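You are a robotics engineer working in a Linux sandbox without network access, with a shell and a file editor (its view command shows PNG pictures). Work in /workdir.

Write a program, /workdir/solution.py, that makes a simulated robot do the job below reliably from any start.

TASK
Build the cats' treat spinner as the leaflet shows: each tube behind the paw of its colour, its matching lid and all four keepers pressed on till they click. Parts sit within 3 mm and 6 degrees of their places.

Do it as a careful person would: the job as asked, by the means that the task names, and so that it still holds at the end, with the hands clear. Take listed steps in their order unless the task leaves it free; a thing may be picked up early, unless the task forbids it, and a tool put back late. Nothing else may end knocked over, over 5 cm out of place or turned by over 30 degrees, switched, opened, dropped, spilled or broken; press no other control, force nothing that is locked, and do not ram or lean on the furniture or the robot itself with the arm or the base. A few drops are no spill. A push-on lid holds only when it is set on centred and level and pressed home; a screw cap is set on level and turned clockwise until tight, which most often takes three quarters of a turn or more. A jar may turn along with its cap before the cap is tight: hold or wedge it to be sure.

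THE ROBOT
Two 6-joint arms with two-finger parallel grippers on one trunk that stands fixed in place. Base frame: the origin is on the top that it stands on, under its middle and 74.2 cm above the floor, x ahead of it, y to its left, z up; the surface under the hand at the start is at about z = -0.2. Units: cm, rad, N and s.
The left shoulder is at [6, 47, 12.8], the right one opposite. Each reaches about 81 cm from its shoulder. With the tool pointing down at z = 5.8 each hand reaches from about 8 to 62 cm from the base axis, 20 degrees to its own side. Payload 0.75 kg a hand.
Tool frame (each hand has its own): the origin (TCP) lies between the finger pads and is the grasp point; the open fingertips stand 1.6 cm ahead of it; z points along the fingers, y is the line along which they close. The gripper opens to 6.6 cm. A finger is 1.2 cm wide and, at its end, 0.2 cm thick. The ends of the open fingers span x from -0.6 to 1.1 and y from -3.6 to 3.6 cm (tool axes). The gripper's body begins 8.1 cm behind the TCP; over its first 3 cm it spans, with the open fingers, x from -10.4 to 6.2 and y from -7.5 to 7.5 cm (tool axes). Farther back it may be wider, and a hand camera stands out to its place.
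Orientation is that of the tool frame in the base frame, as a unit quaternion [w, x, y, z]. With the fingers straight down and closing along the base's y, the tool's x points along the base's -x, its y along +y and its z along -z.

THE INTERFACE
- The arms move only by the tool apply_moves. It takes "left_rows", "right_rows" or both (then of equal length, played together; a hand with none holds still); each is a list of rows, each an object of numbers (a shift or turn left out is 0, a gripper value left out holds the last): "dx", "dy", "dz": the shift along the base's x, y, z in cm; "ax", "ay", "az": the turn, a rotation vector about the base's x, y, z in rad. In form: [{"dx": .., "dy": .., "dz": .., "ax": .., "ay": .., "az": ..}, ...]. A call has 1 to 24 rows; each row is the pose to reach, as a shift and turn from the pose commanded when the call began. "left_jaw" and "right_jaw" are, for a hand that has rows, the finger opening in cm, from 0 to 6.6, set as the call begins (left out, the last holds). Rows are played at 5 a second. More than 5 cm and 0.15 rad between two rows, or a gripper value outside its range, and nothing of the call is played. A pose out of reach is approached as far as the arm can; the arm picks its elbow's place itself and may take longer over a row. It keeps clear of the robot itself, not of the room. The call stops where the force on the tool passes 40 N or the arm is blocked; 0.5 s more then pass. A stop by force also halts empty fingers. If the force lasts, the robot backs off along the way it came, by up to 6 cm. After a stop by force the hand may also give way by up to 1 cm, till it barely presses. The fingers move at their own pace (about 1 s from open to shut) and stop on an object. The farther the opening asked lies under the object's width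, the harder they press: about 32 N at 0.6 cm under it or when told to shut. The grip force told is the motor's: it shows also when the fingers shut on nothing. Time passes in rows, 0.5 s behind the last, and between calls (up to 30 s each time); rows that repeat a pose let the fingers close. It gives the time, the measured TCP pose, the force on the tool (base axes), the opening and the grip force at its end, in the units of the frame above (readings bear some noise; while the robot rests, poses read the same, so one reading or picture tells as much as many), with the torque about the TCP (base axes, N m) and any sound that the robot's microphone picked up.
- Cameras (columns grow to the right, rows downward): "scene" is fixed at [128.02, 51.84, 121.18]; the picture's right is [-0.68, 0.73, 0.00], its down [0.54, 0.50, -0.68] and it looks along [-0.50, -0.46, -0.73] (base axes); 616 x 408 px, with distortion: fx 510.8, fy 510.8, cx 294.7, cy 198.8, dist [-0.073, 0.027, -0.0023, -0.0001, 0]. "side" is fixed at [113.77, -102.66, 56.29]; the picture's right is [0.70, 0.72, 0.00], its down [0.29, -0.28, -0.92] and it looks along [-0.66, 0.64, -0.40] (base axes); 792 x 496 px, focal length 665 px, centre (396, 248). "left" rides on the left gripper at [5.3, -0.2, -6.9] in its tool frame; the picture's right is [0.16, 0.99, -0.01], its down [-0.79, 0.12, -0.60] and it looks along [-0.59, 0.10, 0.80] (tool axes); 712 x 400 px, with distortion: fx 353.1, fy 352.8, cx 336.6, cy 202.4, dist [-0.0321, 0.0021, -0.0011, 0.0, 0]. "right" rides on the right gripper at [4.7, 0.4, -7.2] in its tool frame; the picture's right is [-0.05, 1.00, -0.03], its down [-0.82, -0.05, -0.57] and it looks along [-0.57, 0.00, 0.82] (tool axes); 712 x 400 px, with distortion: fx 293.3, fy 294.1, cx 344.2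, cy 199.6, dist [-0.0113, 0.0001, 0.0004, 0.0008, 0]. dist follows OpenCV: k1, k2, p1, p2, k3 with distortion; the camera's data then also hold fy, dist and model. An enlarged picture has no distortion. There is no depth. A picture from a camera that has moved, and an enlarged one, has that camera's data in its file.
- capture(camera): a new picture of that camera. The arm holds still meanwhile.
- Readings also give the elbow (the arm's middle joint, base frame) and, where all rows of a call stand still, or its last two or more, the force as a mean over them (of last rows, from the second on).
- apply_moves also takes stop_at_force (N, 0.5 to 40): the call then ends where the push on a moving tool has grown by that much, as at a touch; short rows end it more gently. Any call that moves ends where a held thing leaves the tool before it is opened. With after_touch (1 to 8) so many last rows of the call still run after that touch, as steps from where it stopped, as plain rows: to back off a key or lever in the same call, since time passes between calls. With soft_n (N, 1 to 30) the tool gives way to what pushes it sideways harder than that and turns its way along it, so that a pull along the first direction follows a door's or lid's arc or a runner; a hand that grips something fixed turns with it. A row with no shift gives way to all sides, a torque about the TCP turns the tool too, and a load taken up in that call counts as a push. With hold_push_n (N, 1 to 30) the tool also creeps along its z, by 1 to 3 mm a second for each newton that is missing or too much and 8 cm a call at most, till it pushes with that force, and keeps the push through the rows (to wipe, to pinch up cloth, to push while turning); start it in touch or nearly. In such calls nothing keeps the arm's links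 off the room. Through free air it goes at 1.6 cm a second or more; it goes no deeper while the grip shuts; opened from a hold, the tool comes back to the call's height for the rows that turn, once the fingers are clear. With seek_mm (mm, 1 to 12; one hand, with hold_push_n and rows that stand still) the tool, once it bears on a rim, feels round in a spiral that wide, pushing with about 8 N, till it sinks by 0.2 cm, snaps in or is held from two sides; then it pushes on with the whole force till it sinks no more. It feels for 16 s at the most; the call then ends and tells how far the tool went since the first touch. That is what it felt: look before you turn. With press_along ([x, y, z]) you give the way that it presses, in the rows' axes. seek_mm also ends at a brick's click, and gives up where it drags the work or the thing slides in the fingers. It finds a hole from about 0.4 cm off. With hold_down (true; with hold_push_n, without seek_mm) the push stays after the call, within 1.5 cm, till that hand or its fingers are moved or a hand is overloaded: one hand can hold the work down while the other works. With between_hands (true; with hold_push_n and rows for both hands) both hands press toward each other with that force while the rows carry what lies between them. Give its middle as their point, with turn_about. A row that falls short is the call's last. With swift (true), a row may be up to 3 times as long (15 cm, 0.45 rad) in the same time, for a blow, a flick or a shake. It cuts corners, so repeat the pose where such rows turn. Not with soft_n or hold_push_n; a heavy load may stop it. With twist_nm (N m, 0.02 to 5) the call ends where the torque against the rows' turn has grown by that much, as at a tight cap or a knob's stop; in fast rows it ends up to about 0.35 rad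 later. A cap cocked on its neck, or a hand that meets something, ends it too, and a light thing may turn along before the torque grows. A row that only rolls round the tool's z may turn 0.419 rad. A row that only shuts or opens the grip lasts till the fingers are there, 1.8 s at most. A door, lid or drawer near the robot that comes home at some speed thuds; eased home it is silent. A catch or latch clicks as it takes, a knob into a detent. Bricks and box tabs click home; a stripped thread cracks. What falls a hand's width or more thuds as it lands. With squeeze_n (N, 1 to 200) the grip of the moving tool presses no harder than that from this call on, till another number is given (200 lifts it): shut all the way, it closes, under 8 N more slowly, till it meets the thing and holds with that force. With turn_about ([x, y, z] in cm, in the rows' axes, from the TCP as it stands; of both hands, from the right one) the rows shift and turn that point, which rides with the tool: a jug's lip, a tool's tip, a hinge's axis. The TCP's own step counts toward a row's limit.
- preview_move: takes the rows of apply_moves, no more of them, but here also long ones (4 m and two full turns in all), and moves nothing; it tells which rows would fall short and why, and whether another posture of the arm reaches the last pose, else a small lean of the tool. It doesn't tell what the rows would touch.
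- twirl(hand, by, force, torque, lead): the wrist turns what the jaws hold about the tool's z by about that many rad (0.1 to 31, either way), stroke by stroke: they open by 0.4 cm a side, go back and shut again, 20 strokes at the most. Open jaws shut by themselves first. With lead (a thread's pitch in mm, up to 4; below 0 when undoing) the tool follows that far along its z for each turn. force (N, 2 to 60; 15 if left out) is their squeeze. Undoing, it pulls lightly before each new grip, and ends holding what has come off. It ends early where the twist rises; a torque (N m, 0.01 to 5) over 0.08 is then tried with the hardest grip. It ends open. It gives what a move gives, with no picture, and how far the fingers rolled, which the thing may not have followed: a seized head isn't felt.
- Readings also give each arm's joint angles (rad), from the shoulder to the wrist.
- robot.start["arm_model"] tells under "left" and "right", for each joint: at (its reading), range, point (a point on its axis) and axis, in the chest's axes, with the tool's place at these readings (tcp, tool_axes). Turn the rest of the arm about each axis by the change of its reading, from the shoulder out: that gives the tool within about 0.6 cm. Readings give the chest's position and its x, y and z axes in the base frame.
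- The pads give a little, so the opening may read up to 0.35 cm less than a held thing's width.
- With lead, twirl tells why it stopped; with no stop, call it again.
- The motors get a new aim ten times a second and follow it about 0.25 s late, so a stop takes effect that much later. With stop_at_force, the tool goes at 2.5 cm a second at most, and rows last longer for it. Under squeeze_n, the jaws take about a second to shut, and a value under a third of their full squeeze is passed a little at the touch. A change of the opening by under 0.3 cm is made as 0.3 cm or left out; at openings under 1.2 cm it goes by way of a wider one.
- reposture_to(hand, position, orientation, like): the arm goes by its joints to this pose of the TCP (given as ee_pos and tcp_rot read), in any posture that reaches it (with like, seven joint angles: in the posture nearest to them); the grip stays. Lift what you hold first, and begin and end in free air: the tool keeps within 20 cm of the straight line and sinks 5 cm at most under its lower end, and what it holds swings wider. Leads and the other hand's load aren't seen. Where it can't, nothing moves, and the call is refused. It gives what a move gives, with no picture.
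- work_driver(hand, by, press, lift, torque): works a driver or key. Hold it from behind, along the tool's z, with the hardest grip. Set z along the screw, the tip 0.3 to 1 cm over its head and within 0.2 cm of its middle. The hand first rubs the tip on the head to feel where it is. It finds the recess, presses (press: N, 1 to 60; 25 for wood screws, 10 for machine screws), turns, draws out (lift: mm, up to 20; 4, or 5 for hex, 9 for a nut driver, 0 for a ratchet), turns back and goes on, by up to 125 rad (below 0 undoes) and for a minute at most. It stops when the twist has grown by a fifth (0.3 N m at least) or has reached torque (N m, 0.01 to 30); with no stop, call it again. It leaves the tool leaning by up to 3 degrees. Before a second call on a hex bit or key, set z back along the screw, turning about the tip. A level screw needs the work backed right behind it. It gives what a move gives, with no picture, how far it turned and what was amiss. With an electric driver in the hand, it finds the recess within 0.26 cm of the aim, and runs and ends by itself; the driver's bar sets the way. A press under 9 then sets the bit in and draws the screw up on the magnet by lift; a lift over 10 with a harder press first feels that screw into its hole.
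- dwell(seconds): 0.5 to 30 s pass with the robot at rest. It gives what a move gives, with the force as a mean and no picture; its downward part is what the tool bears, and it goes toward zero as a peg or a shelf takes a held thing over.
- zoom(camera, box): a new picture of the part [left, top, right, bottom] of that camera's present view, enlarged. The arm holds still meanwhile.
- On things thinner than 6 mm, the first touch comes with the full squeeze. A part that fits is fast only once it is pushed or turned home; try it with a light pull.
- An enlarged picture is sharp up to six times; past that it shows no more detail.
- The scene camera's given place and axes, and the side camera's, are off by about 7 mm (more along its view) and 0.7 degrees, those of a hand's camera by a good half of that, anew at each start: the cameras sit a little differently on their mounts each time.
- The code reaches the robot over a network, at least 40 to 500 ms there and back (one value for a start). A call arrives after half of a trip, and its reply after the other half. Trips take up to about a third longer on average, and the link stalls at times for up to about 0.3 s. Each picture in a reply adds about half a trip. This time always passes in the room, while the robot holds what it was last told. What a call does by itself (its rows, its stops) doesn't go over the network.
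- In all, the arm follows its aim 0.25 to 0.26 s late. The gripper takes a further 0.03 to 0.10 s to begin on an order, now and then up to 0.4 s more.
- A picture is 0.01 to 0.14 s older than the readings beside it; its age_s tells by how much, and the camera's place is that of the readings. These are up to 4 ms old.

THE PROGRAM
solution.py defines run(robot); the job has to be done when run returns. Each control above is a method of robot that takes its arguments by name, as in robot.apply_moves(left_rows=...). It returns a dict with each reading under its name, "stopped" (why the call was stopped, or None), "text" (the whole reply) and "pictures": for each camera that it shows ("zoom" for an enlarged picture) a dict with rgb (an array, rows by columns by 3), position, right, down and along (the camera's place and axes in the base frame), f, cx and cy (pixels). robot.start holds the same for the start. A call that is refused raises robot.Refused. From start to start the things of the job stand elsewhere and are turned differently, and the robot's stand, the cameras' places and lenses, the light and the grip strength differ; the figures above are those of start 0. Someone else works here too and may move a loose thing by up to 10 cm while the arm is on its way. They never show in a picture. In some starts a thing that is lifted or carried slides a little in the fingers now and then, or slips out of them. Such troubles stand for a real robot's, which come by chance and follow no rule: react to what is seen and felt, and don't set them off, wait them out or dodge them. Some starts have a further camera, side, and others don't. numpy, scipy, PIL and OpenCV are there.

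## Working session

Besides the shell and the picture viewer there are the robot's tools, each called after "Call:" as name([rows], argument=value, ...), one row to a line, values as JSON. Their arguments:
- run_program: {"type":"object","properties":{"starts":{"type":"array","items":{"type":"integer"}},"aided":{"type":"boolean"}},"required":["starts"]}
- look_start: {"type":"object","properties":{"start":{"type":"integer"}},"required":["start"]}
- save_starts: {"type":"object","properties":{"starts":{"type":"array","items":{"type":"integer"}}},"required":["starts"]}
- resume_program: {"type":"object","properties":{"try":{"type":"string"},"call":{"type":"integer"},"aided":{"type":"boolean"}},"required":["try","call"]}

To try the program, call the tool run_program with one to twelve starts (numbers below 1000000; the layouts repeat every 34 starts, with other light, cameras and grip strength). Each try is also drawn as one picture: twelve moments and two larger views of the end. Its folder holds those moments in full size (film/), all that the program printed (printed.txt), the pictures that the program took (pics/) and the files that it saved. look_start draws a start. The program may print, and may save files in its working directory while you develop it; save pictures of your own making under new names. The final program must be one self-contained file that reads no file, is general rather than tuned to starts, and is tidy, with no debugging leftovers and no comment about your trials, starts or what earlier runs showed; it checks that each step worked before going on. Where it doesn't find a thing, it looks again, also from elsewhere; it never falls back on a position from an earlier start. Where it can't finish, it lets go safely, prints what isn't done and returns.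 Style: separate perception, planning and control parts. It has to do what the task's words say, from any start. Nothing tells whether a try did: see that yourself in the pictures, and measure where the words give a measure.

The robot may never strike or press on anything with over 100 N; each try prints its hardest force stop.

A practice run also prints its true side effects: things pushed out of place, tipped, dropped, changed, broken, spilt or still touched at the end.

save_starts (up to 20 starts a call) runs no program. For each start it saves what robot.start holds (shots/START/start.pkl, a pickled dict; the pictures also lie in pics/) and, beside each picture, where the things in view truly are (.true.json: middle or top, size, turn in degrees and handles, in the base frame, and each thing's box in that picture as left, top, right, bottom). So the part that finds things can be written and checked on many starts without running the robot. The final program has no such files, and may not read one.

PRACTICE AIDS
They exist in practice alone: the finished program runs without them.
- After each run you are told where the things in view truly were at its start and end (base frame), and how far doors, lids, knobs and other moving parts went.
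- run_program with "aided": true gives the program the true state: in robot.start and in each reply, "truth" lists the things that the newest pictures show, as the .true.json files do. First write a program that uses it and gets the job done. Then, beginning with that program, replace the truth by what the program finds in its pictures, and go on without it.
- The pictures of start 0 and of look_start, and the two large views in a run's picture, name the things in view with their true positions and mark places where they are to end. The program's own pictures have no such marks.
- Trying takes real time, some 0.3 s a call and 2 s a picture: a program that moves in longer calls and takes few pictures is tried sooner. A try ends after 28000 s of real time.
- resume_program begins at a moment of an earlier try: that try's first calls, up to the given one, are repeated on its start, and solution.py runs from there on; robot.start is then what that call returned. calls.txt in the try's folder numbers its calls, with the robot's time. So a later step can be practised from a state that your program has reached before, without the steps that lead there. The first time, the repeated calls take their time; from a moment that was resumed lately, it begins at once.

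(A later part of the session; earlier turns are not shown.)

Call:
run_program(starts=[340000,340003,340007,340008,340014,340017], aided=true)

```text
start 340000: the program ran to its end; ended at 1053 s after 962 calls; force stops 0; side effects: none; picture: runs/054_start340000/film.png
truly, at the start (base frame, cm): spinner board middle [50.0, -9.1, 1.0], turned 90.0 degrees; slotted upright middle [53.3, -47.0, 6.4], turned -83.0 degrees; slotted upright middle [51.1, -38.6, 6.4], turned -85.0 degrees; slotted upright middle [51.9, -35.0, 6.4], turned -83.0 degrees; slotted upright middle [51.1, -28.9, 6.4], turned -83.0 degrees; treat tube middle [52.8, 24.2, 5.0], turned -78.0 degrees; treat tube middle [48.6, 15.5, 5.0], turned 90.0 degrees; treat tube middle [48.6, 30.9, 5.0], turned 7.0 degrees; black keeper middle [64.2, -45.7, 1.7], turned 97.0 degrees; black keeper middle [63.4, -39.7, 1.7], turned 97.0 degrees; black keeper middle [60.1, -35.1, 1.6], turned -160.0 degrees; black keeper middle [62.0, -27.6, 1.7], turned -71.0 degrees; tube lid middle [60.8, 24.6, 0.9], turned 50.0 degrees; tube lid middle [60.6, 17.3, 0.9], turned -59.0 degrees; tube lid middle [58.7, 36.3, 0.9], turned -157.0 degrees; green shorts middle [33.7, -70.2, 3.4], its own corners (two of the hem, then the upper outer ends) [[29.9, -75.2, 0.3], [40.8, -72.8, 0.3], [42.6, -75.0, 2.7], [29.8, -79.5, 0.7]], the middle of its top edge [42.3, -70.7, 4.7], 20% lying open
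truly, at the end (base frame, cm): spinner board middle [42.6, -9.3, 1.0], turned 81.0 degrees; slotted upright middle [44.1, 0.5, 6.7], turned -99.0 degrees; slotted upright middle [43.1, -6.1, 6.7], turned -99.0 degrees; slotted upright middle [42.0, -12.7, 6.7], turned -99.0 degrees; slotted upright middle [41.0, -19.2, 6.7], turned -99.0 degrees; treat tube middle [41.5, -15.9, 9.1], turned -99.0 degrees; treat tube middle [42.5, -9.4, 9.1], turned 80.0 degrees; treat tube middle [43.7, -2.8, 9.1], turned -99.0 degrees; black keeper middle [42.0, -12.7, 12.8], turned 81.0 degrees; black keeper middle [43.1, -6.1, 12.8], turned 81.0 degrees; black keeper middle [44.1, 0.5, 12.8], turned -99.0 degrees; black keeper middle [41.0, -19.2, 12.8], turned -99.0 degrees; tube lid middle [41.5, -15.9, 13.5], turned -140.0 degrees; tube lid middle [42.5, -9.4, 13.5], turned -64.0 degrees; tube lid middle [43.7, -2.8, 13.5], turned 165.0 degrees; green shorts middle [33.7, -70.2, 3.4], its own corners (two of the hem, then the upper outer ends) [[29.9, -75.2, 0.3], [40.8, -72.8, 0.3], [42.6, -75.0, 2.7], [29.8, -79.5, 0.7]], the middle of its top edge [42.3, -70.7, 4.7], 20% lying open

start 340003: the program ran to its end; ended at 1133 s after 776 calls; force stops 0; side effects: none; picture: runs/054_start340003/film.png
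truly, at the start (base frame, cm): spinner board middle [47.1, -3.2, 1.1], turned -13.0 degrees; slotted upright middle [42.1, -49.8, 7.2], turned -86.0 degrees; slotted upright middle [41.6, -43.0, 7.2], turned -86.0 degrees; slotted upright middle [41.1, -36.1, 7.2], turned -86.0 degrees; slotted upright middle [40.6, -29.2, 7.2], turned -86.0 degrees; treat tube middle [39.9, 31.4, 5.6], turned -9.0 degrees; treat tube middle [39.8, 14.4, 5.6], turned -124.0 degrees; treat tube middle [41.8, 23.2, 5.6], turned 130.0 degrees; black keeper middle [54.4, -48.9, 1.9], turned 94.0 degrees; black keeper middle [53.9, -42.1, 1.9], turned 94.0 degrees; black keeper middle [53.4, -35.2, 1.9], turned 108.0 degrees; black keeper middle [52.9, -28.4, 1.9], turned 94.0 degrees; tube lid middle [49.9, 28.4, 0.9], turned 30.0 degrees; tube lid middle [52.9, 11.3, 0.9], turned 134.0 degrees; tube lid middle [51.1, 19.5, 0.9], turned 100.0 degrees; treat spinner leaflet middle [15.8, 1.6, 12.6], turned 91.0 degrees
truly, at the end (base frame, cm): spinner board middle [40.8, -4.8, 1.1], turned -5.0 degrees; slotted upright middle [44.6, -5.1, 7.6], turned 175.0 degrees; slotted upright middle [37.1, -4.6, 7.6], turned 175.0 degrees; slotted upright middle [29.5, -4.0, 7.6], turned 175.0 degrees; slotted upright middle [52.1, -5.8, 7.6], turned -5.0 degrees; treat tube middle [33.3, -4.3, 10.2], turned -4.0 degrees; treat tube middle [40.9, -4.8, 10.2], turned 176.0 degrees; treat tube middle [48.4, -5.4, 10.2], turned 175.0 degrees; black keeper middle [29.5, -4.0, 14.4], turned 176.0 degrees; black keeper middle [44.6, -5.1, 14.4], turned -6.0 degrees; black keeper middle [37.1, -4.6, 14.4], turned 175.0 degrees; black keeper middle [52.1, -5.8, 14.4], turned -6.0 degrees; tube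 lid middle [33.3, -4.3, 15.3], turned -5.0 degrees; tube lid middle [40.9, -4.8, 15.3], turned -172.0 degrees; tube lid middle [48.4, -5.4, 15.3], turned 139.0 degrees; green shorts middle [23.7, -69.3, 3.4], its own corners (two of the hem, then the upper outer ends) [[19.9, -74.2, 0.3], [30.8, -71.9, 0.3], [32.5, -74.2, 2.8], [19.8, -78.5, 0.6]], the middle of its top edge [32.3, -69.9, 4.7], 19% lying open

start 340007: the program ran to its end; ended at 1229 s after 1020 calls; force stops 0; side effects: none; picture: runs/054_start340007/film.png
truly, at the start (base frame, cm): spinner board middle [51.6, -7.3, 0.3], turned 99.0 degrees; slotted upright middle [49.9, -48.8, 5.9], turned -96.0 degrees; slotted upright middle [50.6, -42.6, 5.9], turned -96.0 degrees; slotted upright middle [51.3, -36.4, 5.9], turned -96.0 degrees; slotted upright middle [52.0, -30.1, 5.9], turned -96.0 degrees; treat tube middle [47.6, 26.2, 4.4], turned -21.0 degrees; treat tube middle [44.1, 18.8, 4.4], turned -112.0 degrees; treat tube middle [51.6, 33.5, 4.4], turned -36.0 degrees; black keeper middle [61.1, -50.0, 1.0], turned 84.0 degrees; black keeper middle [61.8, -43.8, 1.0], turned 84.0 degrees; black keeper middle [62.5, -37.6, 1.0], turned 96.0 degrees; black keeper middle [63.2, -31.4, 1.0], turned 84.0 degrees; tube lid middle [59.5, 33.4, 0.1], turned 177.0 degrees; tube lid middle [58.9, 25.8, 0.1], turned 128.0 degrees; tube lid middle [57.1, 15.8, 0.1], turned 63.0 degrees; green shorts middle [33.3, -69.1, 2.6], its own corners (two of the hem, then the upper outer ends) [[29.5, -74.1, -0.5], [40.4, -71.8, -0.5], [42.2, -74.0, 2.0], [29.4, -78.3, -0.1]], the middle of its top edge [41.9, -69.7, 3.9], 19% lying open
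truly, at the end (base frame, cm): spinner board middle [44.4, -9.1, 0.3], turned 98.0 degrees; slotted upright middle [45.8, -19.3, 6.1], turned -82.0 degrees; slotted upright middle [43.0, 1.0, 6.1], turned -82.0 degrees; slotted upright middle [43.9, -5.7, 6.1], turned -82.0 degrees; slotted upright middle [44.8, -12.5, 6.1], turned -82.0 degrees; treat tube middle [45.4, -15.8, 8.6], turned -82.0 degrees; treat tube middle [44.4, -9.1, 8.6], turned 98.0 degrees; treat tube middle [43.5, -2.4, 8.6], turned -82.0 degrees; black keeper middle [43.9, -5.7, 12.4], turned 99.0 degrees; black keeper middle [43.0, 1.0, 12.4], turned 97.0 degrees; black keeper middle [45.8, -19.3, 12.4], turned 98.0 degrees; black keeper middle [44.8, -12.5, 12.4], turned 99.0 degrees; tube lid middle [45.3, -15.8, 13.1], turned -115.0 degrees; tube lid middle [44.4, -9.1, 13.1], turned 121.0 degrees; tube lid middle [43.5, -2.4, 13.1], turned -18.0 degrees; green shorts middle [33.3, -69.1, 2.6], its own corners (two of the hem, then the upper outer ends) [[29.5, -74.1, -0.5], [40.4, -71.8, -0.5], [42.2, -74.0, 2.0], [29.4, -78.3, -0.1]], the middle of its top edge [41.9, -69.7, 3.9], 19% lying open

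start 340008: the program ran to its end; ended at 1079 s after 924 calls; force stops 0; side effects: none; picture: runs/054_start340008/film.png
truly, at the start (base frame, cm): spinner board middle [52.0, -7.1, 0.9], turned 86.0 degrees; slotted upright middle [48.1, -46.4, 6.9], turned -115.0 degrees; slotted upright middle [47.7, -42.4, 6.9], turned -95.0 degrees; slotted upright middle [48.3, -35.7, 6.9], turned -95.0 degrees; slotted upright middle [48.8, -29.0, 6.9], turned -95.0 degrees; treat tube middle [51.4, 33.6, 5.3], turned 37.0 degrees; treat tube middle [47.6, 15.6, 5.3], turned -137.0 degrees; treat tube middle [48.7, 23.8, 5.3], turned -35.0 degrees; black keeper middle [59.2, -50.0, 1.7], turned 94.0 degrees; black keeper middle [58.4, -45.3, 1.6], turned 92.0 degrees; black keeper middle [60.3, -36.7, 1.7], turned 85.0 degrees; black keeper middle [59.5, -27.5, 1.6], turned -98.0 degrees; tube lid middle [62.3, 34.6, 0.7], turned -117.0 degrees; tube lid middle [62.0, 16.3, 0.7], turned 149.0 degrees; tube lid middle [62.3, 22.3, 0.7], turned 102.0 degrees; treat spinner leaflet middle [25.3, -3.5, 11.9], turned 90.0 degrees
truly, at the end (base frame, cm): spinner board middle [43.3, -7.4, 0.9], turned 84.0 degrees; slotted upright middle [44.4, 3.6, 7.2], turned -96.0 degrees; slotted upright middle [43.6, -3.7, 7.2], turned -95.0 degrees; slotted upright middle [42.9, -11.0, 7.2], turned -96.0 degrees; slotted upright middle [42.2, -18.3, 7.2], turned -96.0 degrees; treat tube middle [42.6, -14.6, 9.8], turned 84.0 degrees; treat tube middle [43.3, -7.3, 9.8], turned -95.0 degrees; treat tube middle [44.0, -0.1, 9.8], turned -96.0 degrees; black keeper middle [44.4, 3.6, 13.8], turned -95.0 degrees; black keeper middle [42.2, -18.3, 13.8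], turned 85.0 degrees; black keeper middle [42.9, -11.0, 13.8], turned 84.0 degrees; black keeper middle [43.6, -3.7, 13.8], turned -95.0 degrees; tube lid middle [42.5, -14.6, 14.7], turned 131.0 degrees; tube lid middle [43.3, -7.3, 14.7], turned 69.0 degrees; tube lid middle [44.0, -0.1, 14.7], turned 47.0 degrees; green shorts middle [29.3, -66.9, 3.1], its own corners (two of the hem, then the upper outer ends) [[25.2, -71.6, 0.1], [36.2, -69.9, 0.1], [37.9, -72.3, 2.5], [24.8, -75.9, 0.4]], the middle of its top edge [37.8, -68.0, 4.5], 19% lying open

start 340014: the program ran to its end; ended at 886 s after 807 calls; force stops 0; side effects: none; picture: runs/054_start340014/film.png
truly, at the start (base frame, cm): spinner board middle [46.4, -4.5, 0.7], turned -14.0 degrees; slotted upright middle [42.5, -47.4, 6.0], turned -92.0 degrees; slotted upright middle [42.1, -43.3, 6.0], turned -93.0 degrees; slotted upright middle [41.5, -37.9, 6.0], turned -74.0 degrees; slotted upright middle [42.7, -26.9, 6.0], turned -95.0 degrees; treat tube middle [39.3, 13.8, 4.6], turned -143.0 degrees; treat tube middle [41.2, 23.1, 4.6], turned 29.0 degrees; treat tube middle [42.8, 32.0, 4.6], turned 24.0 degrees; black keeper middle [53.2, -47.7, 1.4], turned 88.0 degrees; black keeper middle [53.4, -41.7, 1.4], turned 88.0 degrees; black keeper middle [53.6, -35.7, 1.4], turned 88.0 degrees; black keeper middle [53.8, -29.7, 1.4], turned 88.0 degrees; tube lid middle [53.0, 29.0, 0.6], turned 17.0 degrees; tube lid middle [50.4, 22.3, 0.6], turned 0.0 degrees; tube lid middle [50.0, 14.6, 0.6], turned -135.0 degrees; treat spinner leaflet middle [17.8, -8.7, 12.7], turned 97.0 degrees
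truly, at the end (base frame, cm): spinner board middle [34.3, -5.8, 0.7], turned -85.0 degrees; slotted upright middle [33.5, 4.0, 6.3], turned 95.0 degrees; slotted upright middle [34.0, -2.5, 6.3], turned -86.0 degrees; slotted upright middle [34.5, -9.1, 6.3], turned -85.0 degrees; slotted upright middle [35.1, -15.6, 6.3], turned -85.0 degrees; treat tube middle [33.8, 0.7, 8.6], turned -86.0 degrees; treat tube middle [34.3, -5.9, 8.6], turned -85.0 degrees; treat tube middle [34.8, -12.4, 8.6], turned -85.0 degrees; black keeper middle [34.0, -2.6, 12.3], turned -86.0 degrees; black keeper middle [33.5, 4.0, 12.3], turned -85.0 degrees; black keeper middle [34.5, -9.1, 12.3], turned 95.0 degrees; black keeper middle [35.1, -15.6, 12.3], turned 95.0 degrees; tube lid middle [33.8, 0.7, 13.0], turned -23.0 degrees; tube lid middle [34.3, -5.9, 13.0], turned -25.0 degrees; tube lid middle [34.8, -12.4, 13.0], turned -129.0 degrees; green shorts middle [25.9, -69.9, 3.1], its own corners (two of the hem, then the upper outer ends) [[22.2, -75.0, 0.0], [33.1, -72.3, 0.0], [34.9, -74.5, 2.4], [22.2, -79.3, 0.3]], the middle of its top edge [34.5, -70.2, 4.4], 19% lying open

start 340017: the program ran to its end; ended at 1147 s after 967 calls; force stops 0; side effects: none; picture: runs/054_start340017/film.png
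truly, at the start (base frame, cm): spinner board middle [47.2, -14.0, 1.2], turned -8.0 degrees; slotted upright middle [41.0, -53.6, 6.8], turned -92.0 degrees; slotted upright middle [41.2, -47.3, 6.8], turned -92.0 degrees; slotted upright middle [41.4, -41.0, 6.8], turned -92.0 degrees; slotted upright middle [41.6, -34.8, 6.8], turned -92.0 degrees; treat tube middle [43.8, 12.7, 5.3], turned 29.0 degrees; treat tube middle [40.4, 4.5, 5.3], turned 94.0 degrees; treat tube middle [39.2, 25.1, 5.3], turned 178.0 degrees; black keeper middle [52.3, -54.0, 1.9], turned 88.0 degrees; black keeper middle [52.5, -47.7, 1.9], turned 88.0 degrees; black keeper middle [52.7, -41.4, 1.9], turned 88.0 degrees; black keeper middle [52.9, -35.1, 1.9], turned 88.0 degrees; tube lid middle [52.4, 13.1, 1.0], turned -77.0 degrees; tube lid middle [53.2, 27.0, 1.0], turned 122.0 degrees; tube lid middle [56.4, 4.5, 1.0], turned 139.0 degrees; treat spinner tray middle [47.3, 14.9, 0.7], turned 96.0 degrees
truly, at the end (base frame, cm): spinner board middle [42.9, -14.2, 1.2], turned -26.0 degrees; slotted upright middle [52.3, -18.7, 7.1], turned 154.0 degrees; slotted upright middle [46.1, -15.7, 7.1], turned 154.0 degrees; slotted upright middle [39.9, -12.7, 7.1], turned -26.0 degrees; slotted upright middle [33.7, -9.7, 7.1], turned 154.0 degrees; treat tube middle [36.9, -11.2, 9.5], turned -26.0 degrees; treat tube middle [43.0, -14.2, 9.5], turned 155.0 degrees; treat tube middle [49.2, -17.1, 9.5], turned 154.0 degrees; black keeper middle [46.1, -15.7, 13.3], turned 154.0 degrees; black keeper middle [33.7, -9.7, 13.3], turned -26.0 degrees; black keeper middle [39.9, -12.7, 13.3], turned -26.0 degrees; black keeper middle [52.3, -18.7, 13.3], turned -26.0 degrees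; tube lid middle [36.9, -11.2, 14.1], turned -118.0 degrees; tube lid middle [43.0, -14.2, 14.1], turned 44.0 degrees; tube lid middle [49.2, -17.1, 14.1], turned -175.0 degrees; green shorts middle [21.0, -72.8, 3.5], its own corners (two of the hem, then the upper outer ends) [[16.8, -77.5, 0.4], [27.9, -76.0, 0.4], [29.5, -78.3, 2.9], [16.4, -81.7, 0.7]], the middle of its top edge [29.5, -74.0, 4.8], 19% lying open
```

```bash
cd /workdir; dev/sum 054; grep -E "SYNC|refused" runs/054*/log.txt | head -20; dev/ends 054
```

```text
054_start340000 s=.95 bR24 tL33> tR24 lL33> lR24 uR42 uR33 uR24 <338:3.33 heard: thud>!W46!W47!W48 uR24 tL33!W62 tL42 tR0 kR33p18 kR24!B94p14 kR12p18 kR12!W107p18 lL33p9 lL42p14 lR0!W131p9 END calls 962 real 1685 cpu 218 MB 749
054_start340003 s=1.07 bR12 uR33 uR24 uR24 uR12 tL42 tL33 tL24 kR42p14 kR33p18 kR24p14 kR12p18 lL42p14 lL42p9 lL24p14 END calls 776 real 1637 cpu 151 MB 558
054_start340007 s=.98 bR24 tL33> tR12 lL42> lR12 uR42 uR24 uR12 uR0 tL33 tL42 <469:.0 heard: thud | stopped in row 6 (left hand): the held thing left the> 
   [c467 l66] Trouble: the tube has slipped out of the fingers.
   [c484 l66] FOUND tube [53.2 11.37 2.62] 81.15 [.57 .35] TRUE err [.05 .02 -.01] tilt 82 foot,top [.31 5.83]
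   tL90> tL42 tR0 kR42p14 kR24p18 kR33p22 kR12!W109p18 lL33p18 lL42p14 lR12!W135!W136!W137!B137!W139p14 END calls 1020 real 1923 cpu 257 MB 635
054_start340008 
   [c0 l0] WEED upright [48.05 -42.23 .1] .35 16.8
   s=1.05 bR12 tL33> tR12 lL33> lR24 uR33 uR24 uR0 uR0 tL33 tL42 tR0 kR42p18 kR24p14 kR12p18 kR12p18 lL33 
   [c724 l106] Trouble: the lid is not seen where it should be.
   [c747 l106] FOUND lid [62.17 28.46 .06] 1.41 [.61 .43] TRUE err [.01 -.12 -.07] tilt 0 foot,top [.48 1.81]
   lL33p14 lL42!W115p14 lR24p18 END calls 924 real 1705 cpu 213 MB 599
054_start340014 
   [c0 l0] WEED upright [38.91 -43.68 -.11] .0 5.0
   [c0 l0] WEED keeper [53.46 -47.84 1.53] .26 59.53
   s=.94 bR24 bR0 uR0 uR0 uR12 uR33!B34 tL42!B43 tL24 tL12 kR0p14 kR0p14 kR12!W77!B80p28NOp14 kR33p14 lL42!W97p14 lL24!W104p14 lL12p14 END calls 807 real 1452 cpu 174 MB 585
054_start340017 s=.98 bR12 lL33>!W7 lR12 lL24> lR12 uR12!W31 uR0!B42 uR12 uR0!W55 tL42> tR24 tR33 tL42 kR24p14 kR24p18 kR0p14 kR0p14 lR12p9 lR24p14 lL42p14 END calls 967 real 1760 cpu 215 MB 516
runs/054_start340000/log.txt:  SYNC moved left [ 0.15 -0.06  0.21 -0.08 -0.36 -0.14]
runs/054_start340000/log.txt:  SYNC moved right [ 0.21 -0.04  0.16 -0.09 -0.59  0.11]
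runs/054_start340000/log.txt:  SYNC moved left [ 0.15 -0.05  0.22 -0.27 -0.39  0.12]
```

View /workdir/view/ends.png

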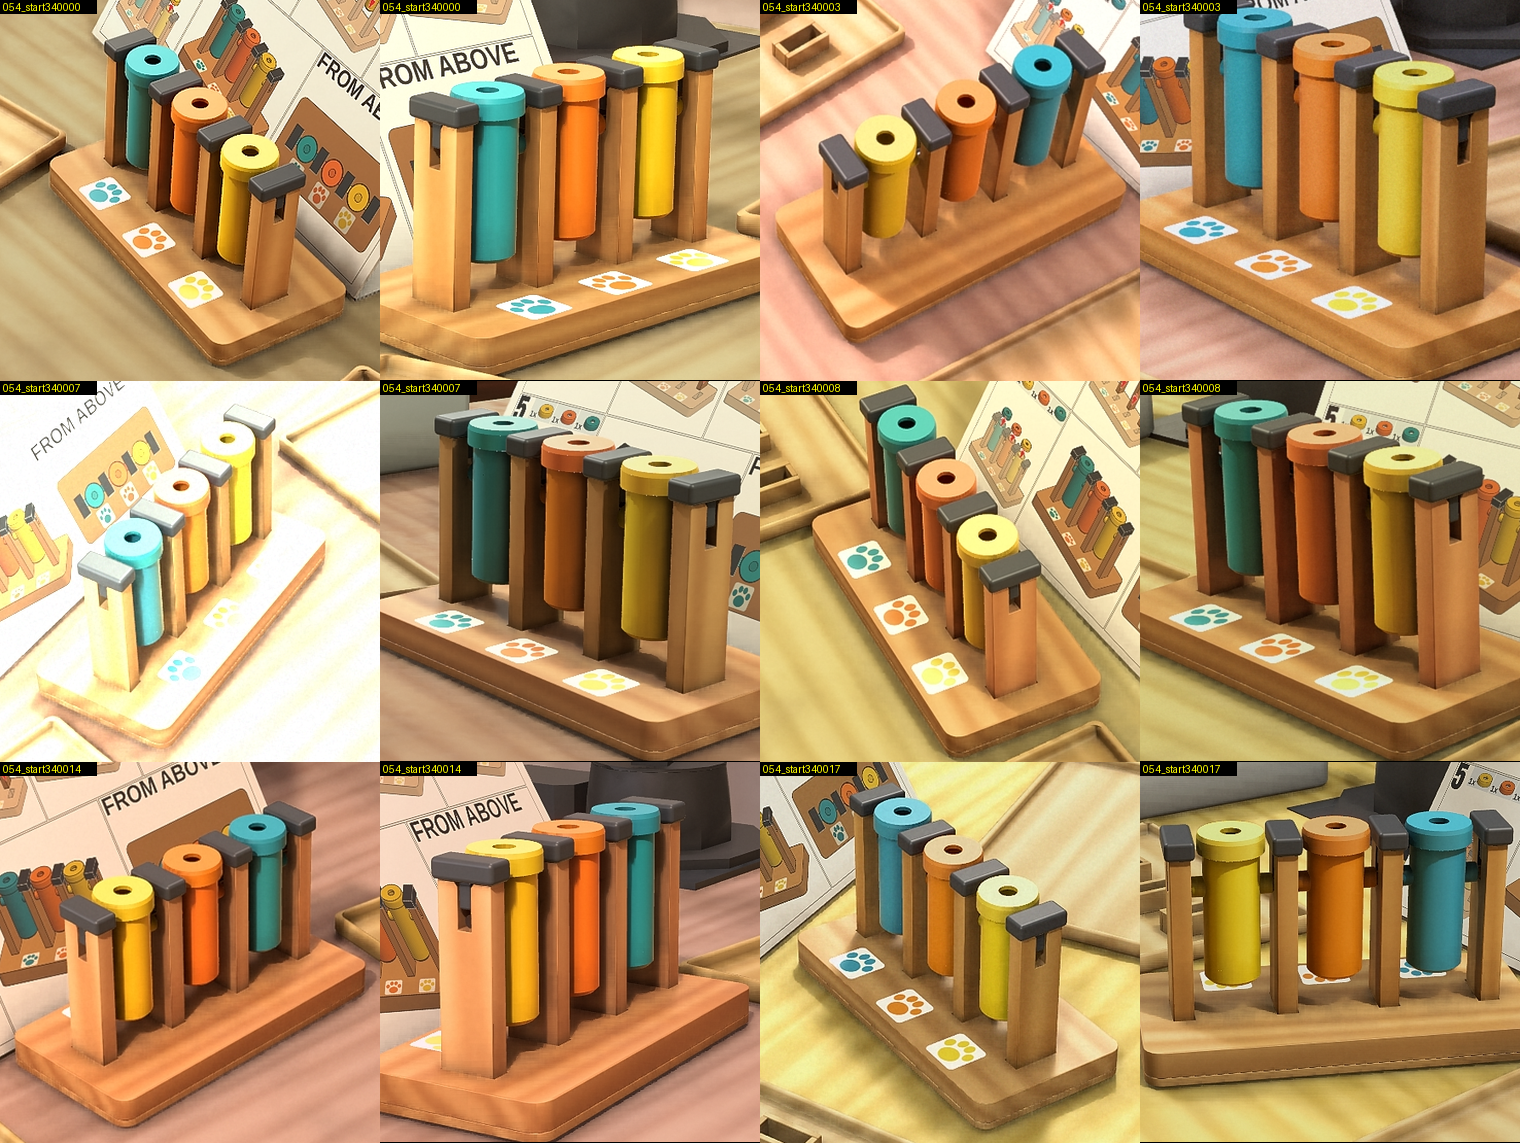

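```bash
cd /workdir; dev/seg 340000 43 51 | cut -c1-230; echo ------; dev/seg 340014 75 86 | cut -c1-230
```

```text
 look 43 own .69 tray [.55 .58 .59] upright [.87 .87 .78]
 look 44 own .72 tray [.53 .59 .58] upright [.87 .91 .84]
 width 3.3 3.41 open 5.61
 look 45 own .79 tray [.52 .56 .62] upright [.87 .88 .88]
 > 338 408.5 apply_moves {'right_rows': 16} [42.75 -14.01 14.13] F [1.3, 1.4, 14.2] w 3.33 heard: thud
 WIDE [.83 .21 .85] [.88 .6 1.05]
 look 46 own .75 board [.94 .84 .89] upright [.48 .91 .55]
 part-goal [-1.89 -.79 3.54] [-2.06 23.95 -.58] base lean .0  tilt 25 foot,top [2.43 14.98]
 WIDE [.86 .14 .88] [.89 .62 .91]
 look 47 own .65 board [.93 .87 .85] upright [.55 .82 .59]
 part-goal [-3.19 -.34 2.58] [.03 21.4 1.86] base lean .0  tilt 22 foot,top [2.53 15.19]
 WIDE [.88 .2 .49] [.9 .85 .72]
 look 48 own .51 board [.93 .88 .] upright [.83 .9 .89]
 part-goal [-3.26 .17 1.79] [.06 18.52 .19] base lean .0  tilt 19 foot,top [2.53 15.29]
 look 49 own .40 board [.91 .87 .] upright [.81 .77 .93]
 part-goal [-1.23 .1 2.14] [-.59 6.22 -.83] base lean .0  tilt 6 foot,top [2.95 16.14]
 look 50 own .40 board [.93 .88 .] upright [.8 .78 .96]
 part-goal [-.02 .04 2.2] [-.09 -.35 -.52] base lean .0  tilt 0 foot,top [3.16 16.14]
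 step [.1 .1 .28]
 step [.03 .33 -.18]
 step [.2 .1 .07]
 sink [.2 .08 .03] [-2.3, -.4, 3.8]
 sink [.15 .07 -.03] [5.0, 3.7, 3.1]
------
 look 75 own .38 tray [.67 .54 .24] keeper [.63 .88 .38]
 look 76 own .52 tray [.67 .52 .21] keeper [.63 .89 .54]
 width 3.83 3.96 open 6.16
 HANG -.05 [-.1 .01 -.08 -.26 .1 .12]
 WIDE [.63 .46] [.61 .65]
 look 77 own .46 tray [.66 .5 .52] keeper [.33 .88 .52]
 look 78 own .61 board [.68 .75 .78] upright [.84 .84 .64] keeper [.75 .73 .63]
 part-goal [.18 .09 3.81] [.14 -2.36 -.17] base lean .4  tilt 1 foot,top [16.11 19.1]
 look 79 own .64 board [.68 .75 .76] upright [.81 .82 .52] keeper [.58 .68 .69]
 part-goal [.08 .02 1.93] [-.32 -3.3 .32] base lean .31  tilt 3 foot,top [14.09 17.18]
 step [.08 .07 -.08]
 sink [-.02 .2 .32] [.6, 1.1, 6.1]
 sink [-.08 .21 .22] [2.8, 3.0, 9.1]
 look 80 own .63 board [.66 .72 .66] upright [.78 .81 .29] keeper [.43 .69 .78]
 part-goal [.3 .18 .24] [1.08 2.19 .46] base lean 1.01  tilt 6 foot,top [12.27 15.37]
 BLOCKED [.3 .18 .24]
 look 81 own .58 board [.69 .74 .79] upright [.79 .79 .47] keeper [.57 .69 .66]
 part-goal [.2 .02 2.07] [-.25 -.79 .02] base lean .46  tilt 5 foot,top [14.3 17.4]
 step [.01 .05 -.12]
 sink [-. .11 .34] [3.7, 7.3, 3.8]
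 sink [-.21 .07 .25] [1.0, .9, 6.5]
 look 82 own .62 board [.65 .73 .67] upright [.78 .8 .34] keeper [.55 .64 .71]
 part-goal [-.03 .12 .25] [.45 1.04 .28] base lean .27  tilt 7 foot,top [12.27 15.37]
 press 28 False [2.3, 3.6, 35.0] [-.01 -.18 -.23]
 look 83 own .66 board [.7 .75 .81] keeper [.7 .87 .63] moved .36
 RELEASED [.07 .04 13.03] .77  tilt 0 foot,top [12.27 15.15]
 look 84 own .59 board [.69 .74 .75] keeper [.78 .84 .65]
 > 596 660.0 apply_moves {'right_rows': 5} [34.08 -1.8 15.3] F [-.8, -2.3, 22.2] w .0 heard: snap
 press 14 True [-.8, -2.3, 22.2] [-.11 -.1 -.]
GRIP keeper dark right tilt 33.0 w 3.96 [.68 -. 1.76] (0, 0, 0) .54 True
 look 85 own .30 tray [.63 .54 .48] keeper [.64 .87 .18]
```

```bash
cd /workdir; grep -n -B12 -A6 "> 338 " runs/054_start340000/log.txt | cut -c1-260; sed -n 330,342p runs/054_start340000/calls.txt | cut -c1-200; ls runs/054_start340000/look | sed -n 44,50p
```

```text
216-plan upright take [ inf 0.31] (0, 0, 0) put [ inf 0.26] direct 0.59
217-GRIP upright wood right tilt 24.0 w 3.41 [-0.52  0.    4.89] (0, 0, 0) 0.59 True
218-  route 3 3 [1.57 1.58] 107.3
219-  look 43 c325 t=393 own 0.69 tool [ 0.05 -0.02  0.08] tray [0.55 0.58 0.59] upright [0.87 0.87 0.78]
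220-  look 44 c329 t=395 own 0.72 tool [-0.01 -0.01 -0.05] tray [0.53 0.59 0.58] upright [0.87 0.91 0.84]
221-  settle 0 [-0.12  0.04 -0.11 -0.11  0.2   0.23]
222-  settle 0 [ 0.04  0.08  0.06 -0.23  0.14  0.12]
223-  width 3.3 3.41 open 5.61
224-  look 45 c336 t=402 own 0.79 tool [-0.01  0.04 -0.06] tray [0.52 0.56 0.62] upright [0.87 0.88 0.88]
225-== ckpt 336 t=402 real 595
226-plan upright take [inf  0.] (0, 0, 0) put [ inf 0.26] direct 0.09
227-  route 1 3 [2.1  2.11] 66.13
228:   > 338 408.5 apply_moves {'right_rows': 16} [ 42.75 -14.01  14.13] F [1.3, 1.4, 14.2] w 3.33 heard: thud
229-  WIDE [0.83 0.21 0.85] [0.88 0.6  1.05]
230-  look 46 c342 t=409 own 0.75 tool [-0.01  0.02  0.01] board [0.94 0.84 0.89] upright [0.48 0.91 0.55]
231-  part-goal [-1.89 -0.79  3.54] [-2.06 23.95 -0.58] grip [ 3.85  0.03  2.71 -0.57 29.27  0.36] base lean 0.0 TRUE err [0.04 0.63 1.6 ] tilt 25 foot,top [ 2.43 14.98]
232-  settle 7 [-0.24 -0.34 -0.62 -0.4  -0.79 -1.14]
233-  WIDE [0.86 0.14 0.88] [0.89 0.62 0.91]
234-  look 47 c354 t=421 own 0.65 tool [ 0.01  0.01 -0.02] board [0.93 0.87 0.85] upright [0.55 0.82 0.59]
330 397.0 s apply_moves
331 398.6 s apply_moves
332 399.8 s apply_moves
333 402.2 s apply_moves
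334 402.2 s zoom
335 402.3 s zoom
336 402.4 s zoom
337 403.9 s reposture_to
338 408.5 s apply_moves
339 409.3 s apply_moves
340 409.3 s zoom
341 409.4 s zoom
342 409.5 s zoom
044.jpg
045.jpg
046.jpg
047.jpg
048.jpg
049.jpg
050.jpg
```

View /workdir/runs/054_start340000/look/046.jpg

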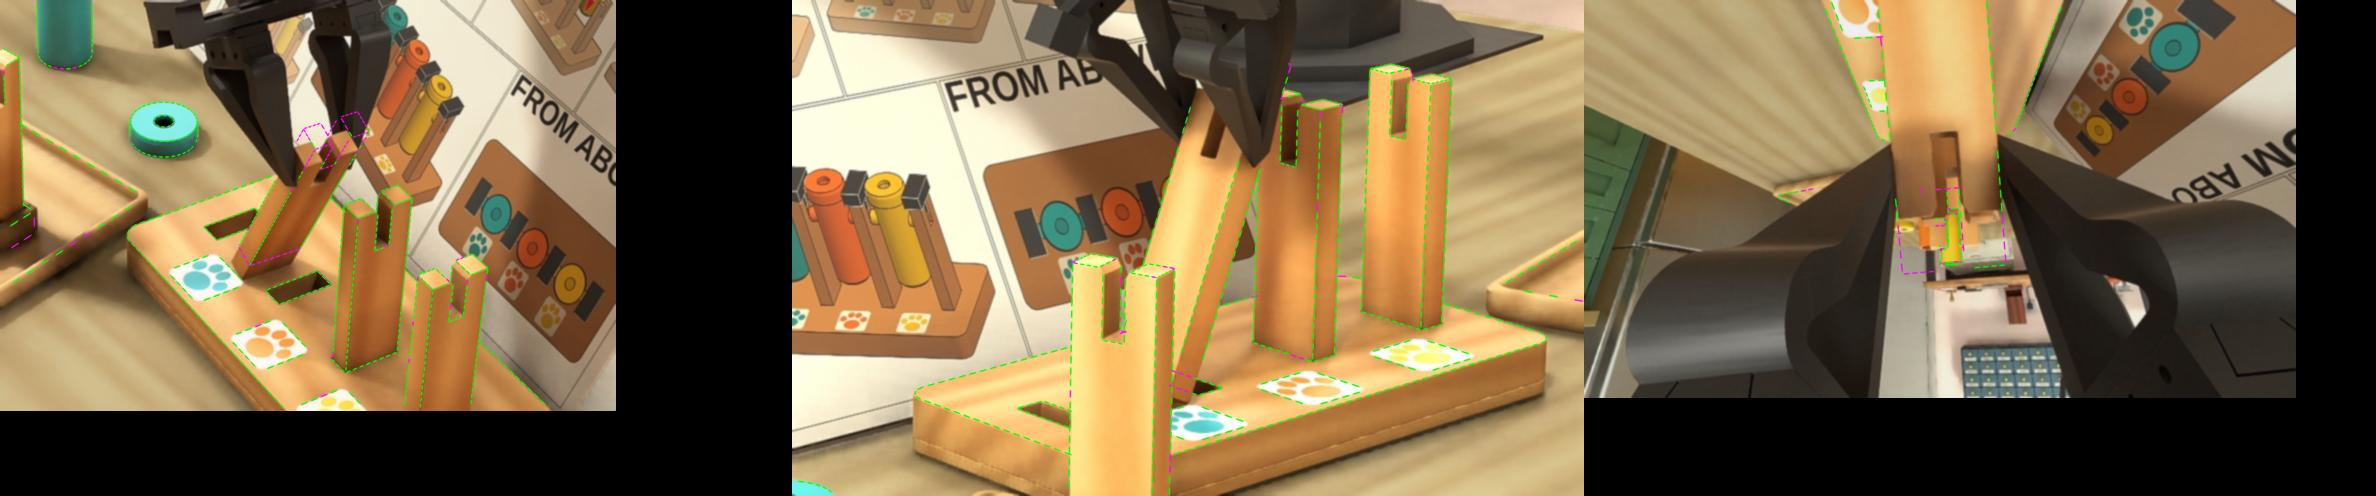

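Call:
run_program(starts=[340018,340019,340021,340023,340024,340025], aided=true)

```text
start 340018: the program ran to its end; ended at 1235 s after 955 calls; force stops 0; side effects: none; picture: runs/055_start340018/film.png
truly, at the start (base frame, cm): spinner board middle [46.1, -4.0, 0.8], turned 176.0 degrees; slotted upright middle [41.9, -46.0, 6.7], turned -90.0 degrees; slotted upright middle [41.9, -39.4, 6.7], turned -90.0 degrees; slotted upright middle [41.9, -32.8, 6.7], turned -90.0 degrees; slotted upright middle [42.0, -26.2, 6.7], turned -90.0 degrees; treat tube middle [41.1, 16.5, 5.2], turned -131.0 degrees; treat tube middle [39.6, 36.0, 5.2], turned -36.0 degrees; treat tube middle [44.8, 27.2, 5.2], turned -63.0 degrees; black keeper middle [51.8, -46.2, 1.5], turned -18.0 degrees; black keeper middle [53.8, -39.4, 1.6], turned 90.0 degrees; black keeper middle [53.8, -32.8, 1.6], turned 105.0 degrees; black keeper middle [54.1, -28.3, 1.5], turned -87.0 degrees; tube lid middle [51.5, 36.3, 0.7], turned 53.0 degrees; tube lid middle [53.2, 18.2, 0.7], turned 127.0 degrees; tube lid middle [51.5, 27.5, 0.7], turned 122.0 degrees; treat spinner tray middle [47.6, -36.1, 0.7], turned 90.0 degrees
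truly, at the end (base frame, cm): spinner board middle [45.0, -0.7, 0.8], turned 151.0 degrees; slotted upright middle [48.2, -2.5, 7.0], turned -29.0 degrees; slotted upright middle [35.6, 4.5, 7.0], turned -29.0 degrees; slotted upright middle [41.9, 1.0, 7.0], turned -29.0 degrees; slotted upright middle [54.5, -6.0, 7.0], turned -29.0 degrees; treat tube middle [51.3, -4.3, 9.6], turned -29.0 degrees; treat tube middle [45.0, -0.8, 9.6], turned -29.0 degrees; treat tube middle [38.6, 2.7, 9.6], turned -29.0 degrees; black keeper middle [54.5, -6.0, 13.6], turned -29.0 degrees; black keeper middle [41.8, 1.0, 13.6], turned 151.0 degrees; black keeper middle [35.6, 4.5, 13.6], turned -29.0 degrees; black keeper middle [48.2, -2.5, 13.6], turned -30.0 degrees; tube lid middle [51.3, -4.3, 14.4], turned 98.0 degrees; tube lid middle [45.0, -0.8, 14.4], turned 169.0 degrees; tube lid middle [38.6, 2.7, 14.4], turned 108.0 degrees; green shorts middle [24.5, -66.5, 3.2], its own corners (two of the hem, then the upper outer ends) [[20.6, -71.4, 0.0], [31.6, -69.3, 0.0], [33.3, -71.6, 2.5], [20.4, -75.2, 0.2]], the middle of its top edge [33.0, -67.3, 4.4], 18% lying open

start 340019: the program ran to its end; ended at 875 s after 794 calls; force stops 0; side effects: none; picture: runs/055_start340019/film.png
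truly, at the start (base frame, cm): spinner board middle [49.7, -9.8, 1.1], turned 144.0 degrees; slotted upright middle [45.3, -49.7, 6.9], turned -96.0 degrees; slotted upright middle [46.0, -43.2, 6.9], turned -96.0 degrees; slotted upright middle [46.8, -36.8, 6.9], turned -96.0 degrees; slotted upright middle [47.5, -30.4, 6.9], turned -96.0 degrees; treat tube middle [49.1, 15.1, 5.3], turned 158.0 degrees; treat tube middle [51.5, 30.7, 5.3], turned -76.0 degrees; treat tube middle [50.5, 21.5, 5.3], turned -147.0 degrees; black keeper middle [56.9, -51.0, 1.9], turned 84.0 degrees; black keeper middle [55.6, -44.3, 1.8], turned 156.0 degrees; black keeper middle [58.3, -38.1, 1.9], turned 84.0 degrees; black keeper middle [59.1, -31.7, 1.9], turned 84.0 degrees; tube lid middle [62.1, 24.0, 0.9], turned -149.0 degrees; tube lid middle [59.3, 31.8, 0.9], turned -72.0 degrees; tube lid middle [61.5, 13.2, 0.9], turned 70.0 degrees; treat spinner leaflet middle [21.3, -2.6, 12.5], turned 90.0 degrees
truly, at the end (base frame, cm): spinner board middle [37.9, -5.5, 1.1], turned 90.0 degrees; slotted upright middle [37.8, -16.1, 7.2], turned -90.0 degrees; slotted upright middle [37.9, -9.0, 7.2], turned -90.0 degrees; slotted upright middle [38.0, -2.0, 7.2], turned -90.0 degrees; slotted upright middle [38.0, 5.2, 7.2], turned -90.0 degrees; treat tube middle [37.9, -12.6, 9.7], turned 89.0 degrees; treat tube middle [37.9, -5.5, 9.7], turned -91.0 degrees; treat tube middle [38.1, 1.5, 9.7], turned 90.0 degrees; black keeper middle [38.0, 5.2, 13.6], turned 90.0 degrees; black keeper middle [37.8, -16.0, 13.6], turned -90.0 degrees; black keeper middle [38.0, -2.0, 13.6], turned 89.0 degrees; black keeper middle [37.9, -9.0, 13.6], turned 90.0 degrees; tube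 lid middle [37.9, -12.5, 14.4], turned 121.0 degrees; tube lid middle [37.9, -5.5, 14.4], turned -101.0 degrees; tube lid middle [38.1, 1.5, 14.4], turned 41.0 degrees; green shorts middle [26.2, -68.9, 3.4], its own corners (two of the hem, then the upper outer ends) [[22.1, -73.7, 0.3], [33.1, -72.0, 0.3], [34.7, -74.4, 2.8], [21.7, -77.6, 0.5]], the middle of its top edge [34.7, -70.1, 4.7], 18% lying open

start 340021: the program ran to its end; ended at 1229 s after 941 calls; force stops 0; side effects: none; picture: runs/055_start340021/film.png
truly, at the start (base frame, cm): spinner board middle [53.2, -12.4, 0.8], turned 108.0 degrees; slotted upright middle [46.3, -51.9, 6.3], turned 85.0 degrees; slotted upright middle [47.1, -45.8, 6.3], turned -98.0 degrees; slotted upright middle [48.2, -36.8, 6.3], turned -113.0 degrees; slotted upright middle [48.7, -33.5, 6.3], turned -98.0 degrees; treat tube middle [50.8, 11.3, 4.8], turned -43.0 degrees; treat tube middle [46.1, 27.5, 4.8], turned 125.0 degrees; treat tube middle [53.1, 19.1, 4.8], turned -55.0 degrees; black keeper middle [57.3, -53.4, 1.5], turned 82.0 degrees; black keeper middle [58.2, -47.2, 1.5], turned 82.0 degrees; black keeper middle [59.0, -41.1, 1.5], turned 82.0 degrees; black keeper middle [58.3, -36.7, 1.4], turned -99.0 degrees; tube lid middle [61.6, 24.2, 0.6], turned 155.0 degrees; tube lid middle [58.9, 30.5, 0.6], turned -17.0 degrees; tube lid middle [62.4, 10.7, 0.6], turned 136.0 degrees; treat spinner leaflet middle [20.5, -3.8, 12.7], turned 88.0 degrees
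truly, at the end (base frame, cm): spinner board middle [42.4, -8.9, 0.8], turned 116.0 degrees; slotted upright middle [37.9, 0.2, 6.6], turned 116.0 degrees; slotted upright middle [40.9, -5.9, 6.6], turned -64.0 degrees; slotted upright middle [43.9, -12.0, 6.6], turned -64.0 degrees; slotted upright middle [46.9, -18.0, 6.6], turned -64.0 degrees; treat tube middle [45.4, -15.1, 9.0], turned -63.0 degrees; treat tube middle [42.4, -9.0, 9.0], turned 116.0 degrees; treat tube middle [39.4, -2.8, 9.0], turned -63.0 degrees; black keeper middle [46.9, -18.0, 12.7], turned -64.0 degrees; black keeper middle [40.9, -5.9, 12.7], turned 116.0 degrees; black keeper middle [37.9, 0.2, 12.7], turned 116.0 degrees; black keeper middle [43.9, -12.0, 12.7], turned -64.0 degrees; tube lid middle [45.4, -15.1, 13.5], turned -179.0 degrees; tube lid middle [42.4, -9.0, 13.5], turned -20.0 degrees; tube lid middle [39.4, -2.8, 13.5], turned 73.0 degrees; green shorts middle [24.7, -73.5, 3.1], its own corners (two of the hem, then the upper outer ends) [[20.4, -78.1, 0.0], [31.5, -76.8, 0.0], [33.1, -79.2, 2.5], [19.9, -82.0, 0.3]], the middle of its top edge [33.2, -74.9, 4.5], 19% lying open

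start 340023: the program ran to its end; ended at 1289 s after 869 calls; force stops 0; side effects: none; picture: runs/055_start340023/film.png
truly, at the start (base frame, cm): spinner board middle [48.0, -3.2, 0.3], turned 85.0 degrees; slotted upright middle [52.4, -45.7, 5.7], turned -82.0 degrees; slotted upright middle [51.6, -39.7, 5.7], turned -82.0 degrees; slotted upright middle [49.9, -31.3, 5.7], turned 105.0 degrees; slotted upright middle [50.0, -27.7, 5.7], turned -82.0 degrees; treat tube middle [49.6, 38.9, 4.3], turned 168.0 degrees; treat tube middle [53.8, 30.6, 4.3], turned -142.0 degrees; treat tube middle [50.4, 19.9, 4.3], turned 0.0 degrees; black keeper middle [63.2, -44.3, 1.0], turned 98.0 degrees; black keeper middle [62.4, -38.3, 1.0], turned 98.0 degrees; black keeper middle [61.6, -32.2, 1.0], turned 98.0 degrees; black keeper middle [60.8, -26.2, 1.0], turned 98.0 degrees; tube lid middle [60.6, 32.1, 0.1], turned -68.0 degrees; tube lid middle [60.4, 38.7, 0.1], turned 75.0 degrees; tube lid middle [63.8, 25.2, 0.1], turned 97.0 degrees; green shorts middle [33.1, -65.2, 2.7], its own corners (two of the hem, then the upper outer ends) [[29.2, -70.1, -0.4], [40.1, -67.9, -0.4], [41.9, -70.1, 2.0], [29.1, -74.4, -0.1]], the middle of its top edge [41.6, -65.8, 4.0], 19% lying open
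truly, at the end (base frame, cm): spinner board middle [45.3, -5.9, 0.3], turned 86.0 degrees; slotted upright middle [44.5, -15.8, 6.0], turned -94.0 degrees; slotted upright middle [45.0, -9.2, 6.0], turned 85.0 degrees; slotted upright middle [45.5, -2.6, 6.0], turned -94.0 degrees; slotted upright middle [46.0, 4.0, 6.0], turned 86.0 degrees; treat tube middle [44.7, -12.6, 8.3], turned 86.0 degrees; treat tube middle [45.3, -5.9, 8.3], turned 86.0 degrees; treat tube middle [45.8, 0.7, 8.3], turned -94.0 degrees; black keeper middle [45.0, -9.2, 12.0], turned 84.0 degrees; black keeper middle [44.5, -15.8, 12.0], turned 85.0 degrees; black keeper middle [45.5, -2.6, 12.0], turned 86.0 degrees; black keeper middle [46.0, 4.0, 12.0], turned 85.0 degrees; tube lid middle [44.7, -12.6, 12.7], turned 122.0 degrees; tube lid middle [45.3, -5.9, 12.7], turned -35.0 degrees; tube lid middle [45.8, 0.7, 12.7], turned 49.0 degrees; green shorts middle [33.1, -65.2, 2.7], its own corners (two of the hem, then the upper outer ends) [[29.2, -70.1, -0.4], [40.1, -67.9, -0.4], [41.9, -70.1, 2.0], [29.1, -74.4, -0.1]], the middle of its top edge [41.6, -65.8, 4.0], 19% lying open

start 340024: the program ran to its end; ended at 1267 s after 981 calls; force stops 0; side effects: none; picture: runs/055_start340024/film.png
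truly, at the start (base frame, cm): spinner board middle [51.2, -16.3, 0.7], turned 146.0 degrees; slotted upright middle [44.5, -53.8, 6.3], turned -103.0 degrees; slotted upright middle [45.9, -47.8, 6.3], turned -103.0 degrees; slotted upright middle [47.3, -41.7, 6.3], turned -103.0 degrees; slotted upright middle [48.8, -35.6, 6.3], turned -103.0 degrees; treat tube middle [44.3, 10.2, 4.8], turned -102.0 degrees; treat tube middle [45.5, 20.9, 4.8], turned 40.0 degrees; treat tube middle [41.5, 27.2, 4.8], turned -82.0 degrees; black keeper middle [56.7, -54.4, 1.3], turned 67.0 degrees; black keeper middle [56.8, -50.4, 1.4], turned 77.0 degrees; black keeper middle [55.9, -45.3, 1.4], turned 158.0 degrees; black keeper middle [59.7, -38.2, 1.4], turned -13.0 degrees; tube lid middle [55.0, 14.4, 0.6], turned 102.0 degrees; tube lid middle [57.2, 20.8, 0.6], turned 76.0 degrees; tube lid middle [57.5, 26.8, 0.6], turned 55.0 degrees; treat spinner leaflet middle [19.7, -13.6, 11.9], turned 88.0 degrees
truly, at the end (base frame, cm): spinner board middle [38.8, -11.6, 0.7], turned 101.0 degrees; slotted upright middle [40.9, -21.6, 6.5], turned -79.0 degrees; slotted upright middle [39.5, -15.0, 6.5], turned 101.0 degrees; slotted upright middle [38.2, -8.3, 6.5], turned -79.0 degrees; slotted upright middle [36.8, -1.6, 6.5], turned -79.0 degrees; treat tube middle [40.2, -18.3, 9.0], turned -79.0 degrees; treat tube middle [38.8, -11.6, 9.0], turned -79.0 degrees; treat tube middle [37.5, -5.0, 9.0], turned -78.0 degrees; black keeper middle [40.9, -21.6, 12.7], turned 101.0 degrees; black keeper middle [39.5, -15.0, 12.7], turned 101.0 degrees; black keeper middle [38.2, -8.3, 12.7], turned -79.0 degrees; black keeper middle [36.8, -1.6, 12.7], turned 101.0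 degrees; tube lid middle [40.2, -18.3, 13.5], turned -171.0 degrees; tube lid middle [38.8, -11.6, 13.5], turned 73.0 degrees; tube lid middle [37.5, -5.0, 13.5], turned 10.0 degrees; green shorts middle [30.0, -77.8, 3.1], its own corners (two of the hem, then the upper outer ends) [[26.3, -82.8, 0.0], [37.2, -80.4, 0.0], [39.0, -82.6, 2.4], [26.1, -86.7, 0.1]], the middle of its top edge [38.6, -78.3, 4.4], 18% lying open

start 340025: the program ran to its end; ended at 1108 s after 946 calls; force stops 0; side effects: none; picture: runs/055_start340025/film.png
truly, at the start (base frame, cm): spinner board middle [53.6, -12.9, 0.9], turned -151.0 degrees; slotted upright middle [50.8, -52.6, 6.6], turned -94.0 degrees; slotted upright middle [51.2, -48.5, 6.6], turned -86.0 degrees; slotted upright middle [50.7, -42.1, 6.6], turned -86.0 degrees; slotted upright middle [50.4, -33.6, 6.6], turned -85.0 degrees; treat tube middle [47.4, 20.1, 5.1], turned 169.0 degrees; treat tube middle [49.6, 32.2, 5.1], turned 45.0 degrees; treat tube middle [46.0, 10.7, 5.1], turned 14.0 degrees; black keeper middle [63.1, -54.0, 1.6], turned 94.0 degrees; black keeper middle [62.7, -47.6, 1.6], turned 94.0 degrees; black keeper middle [62.2, -41.2, 1.6], turned 94.0 degrees; black keeper middle [60.8, -32.7, 1.6], turned -109.0 degrees; tube lid middle [61.5, 26.4, 0.8], turned -132.0 degrees; tube lid middle [55.1, 13.0, 0.8], turned -127.0 degrees; tube lid middle [58.2, 20.6, 0.8], turned -178.0 degrees; green shorts middle [32.0, -74.4, 3.3], its own corners (two of the hem, then the upper outer ends) [[28.1, -79.4, 0.1], [39.1, -77.0, 0.1], [40.8, -79.2, 2.6], [28.0, -83.6, 0.4]], the middle of its top edge [40.5, -74.9, 4.5], 19% lying open
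truly, at the end (base frame, cm): spinner board middle [41.9, -8.5, 0.9], turned -100.0 degrees; slotted upright middle [40.1, -18.9, 6.9], turned 80.0 degrees; slotted upright middle [41.3, -12.0, 6.9], turned 80.0 degrees; slotted upright middle [42.5, -5.0, 6.9], turned 80.0 degrees; slotted upright middle [43.6, 1.9, 6.9], turned 80.0 degrees; treat tube middle [43.1, -1.6, 9.4], turned 81.0 degrees; treat tube middle [41.9, -8.5, 9.4], turned -100.0 degrees; treat tube middle [40.7, -15.4, 9.4], turned 81.0 degrees; black keeper middle [42.5, -5.0, 13.3], turned -99.0 degrees; black keeper middle [40.1, -18.9, 13.3], turned 81.0 degrees; black keeper middle [41.3, -12.0, 13.3], turned 80.0 degrees; black keeper middle [43.6, 1.9, 13.3], turned -98.0 degrees; tube lid middle [43.1, -1.6, 14.1], turned 130.0 degrees; tube lid middle [41.9, -8.5, 14.1], turned 164.0 degrees; tube lid middle [40.7, -15.4, 14.1], turned 157.0 degrees; green shorts middle [32.0, -74.4, 3.3], its own corners (two of the hem, then the upper outer ends) [[28.1, -79.4, 0.1], [39.1, -77.0, 0.1], [40.8, -79.2, 2.6], [28.0, -83.6, 0.4]], the middle of its top edge [40.5, -74.9, 4.5], 19% lying open
```

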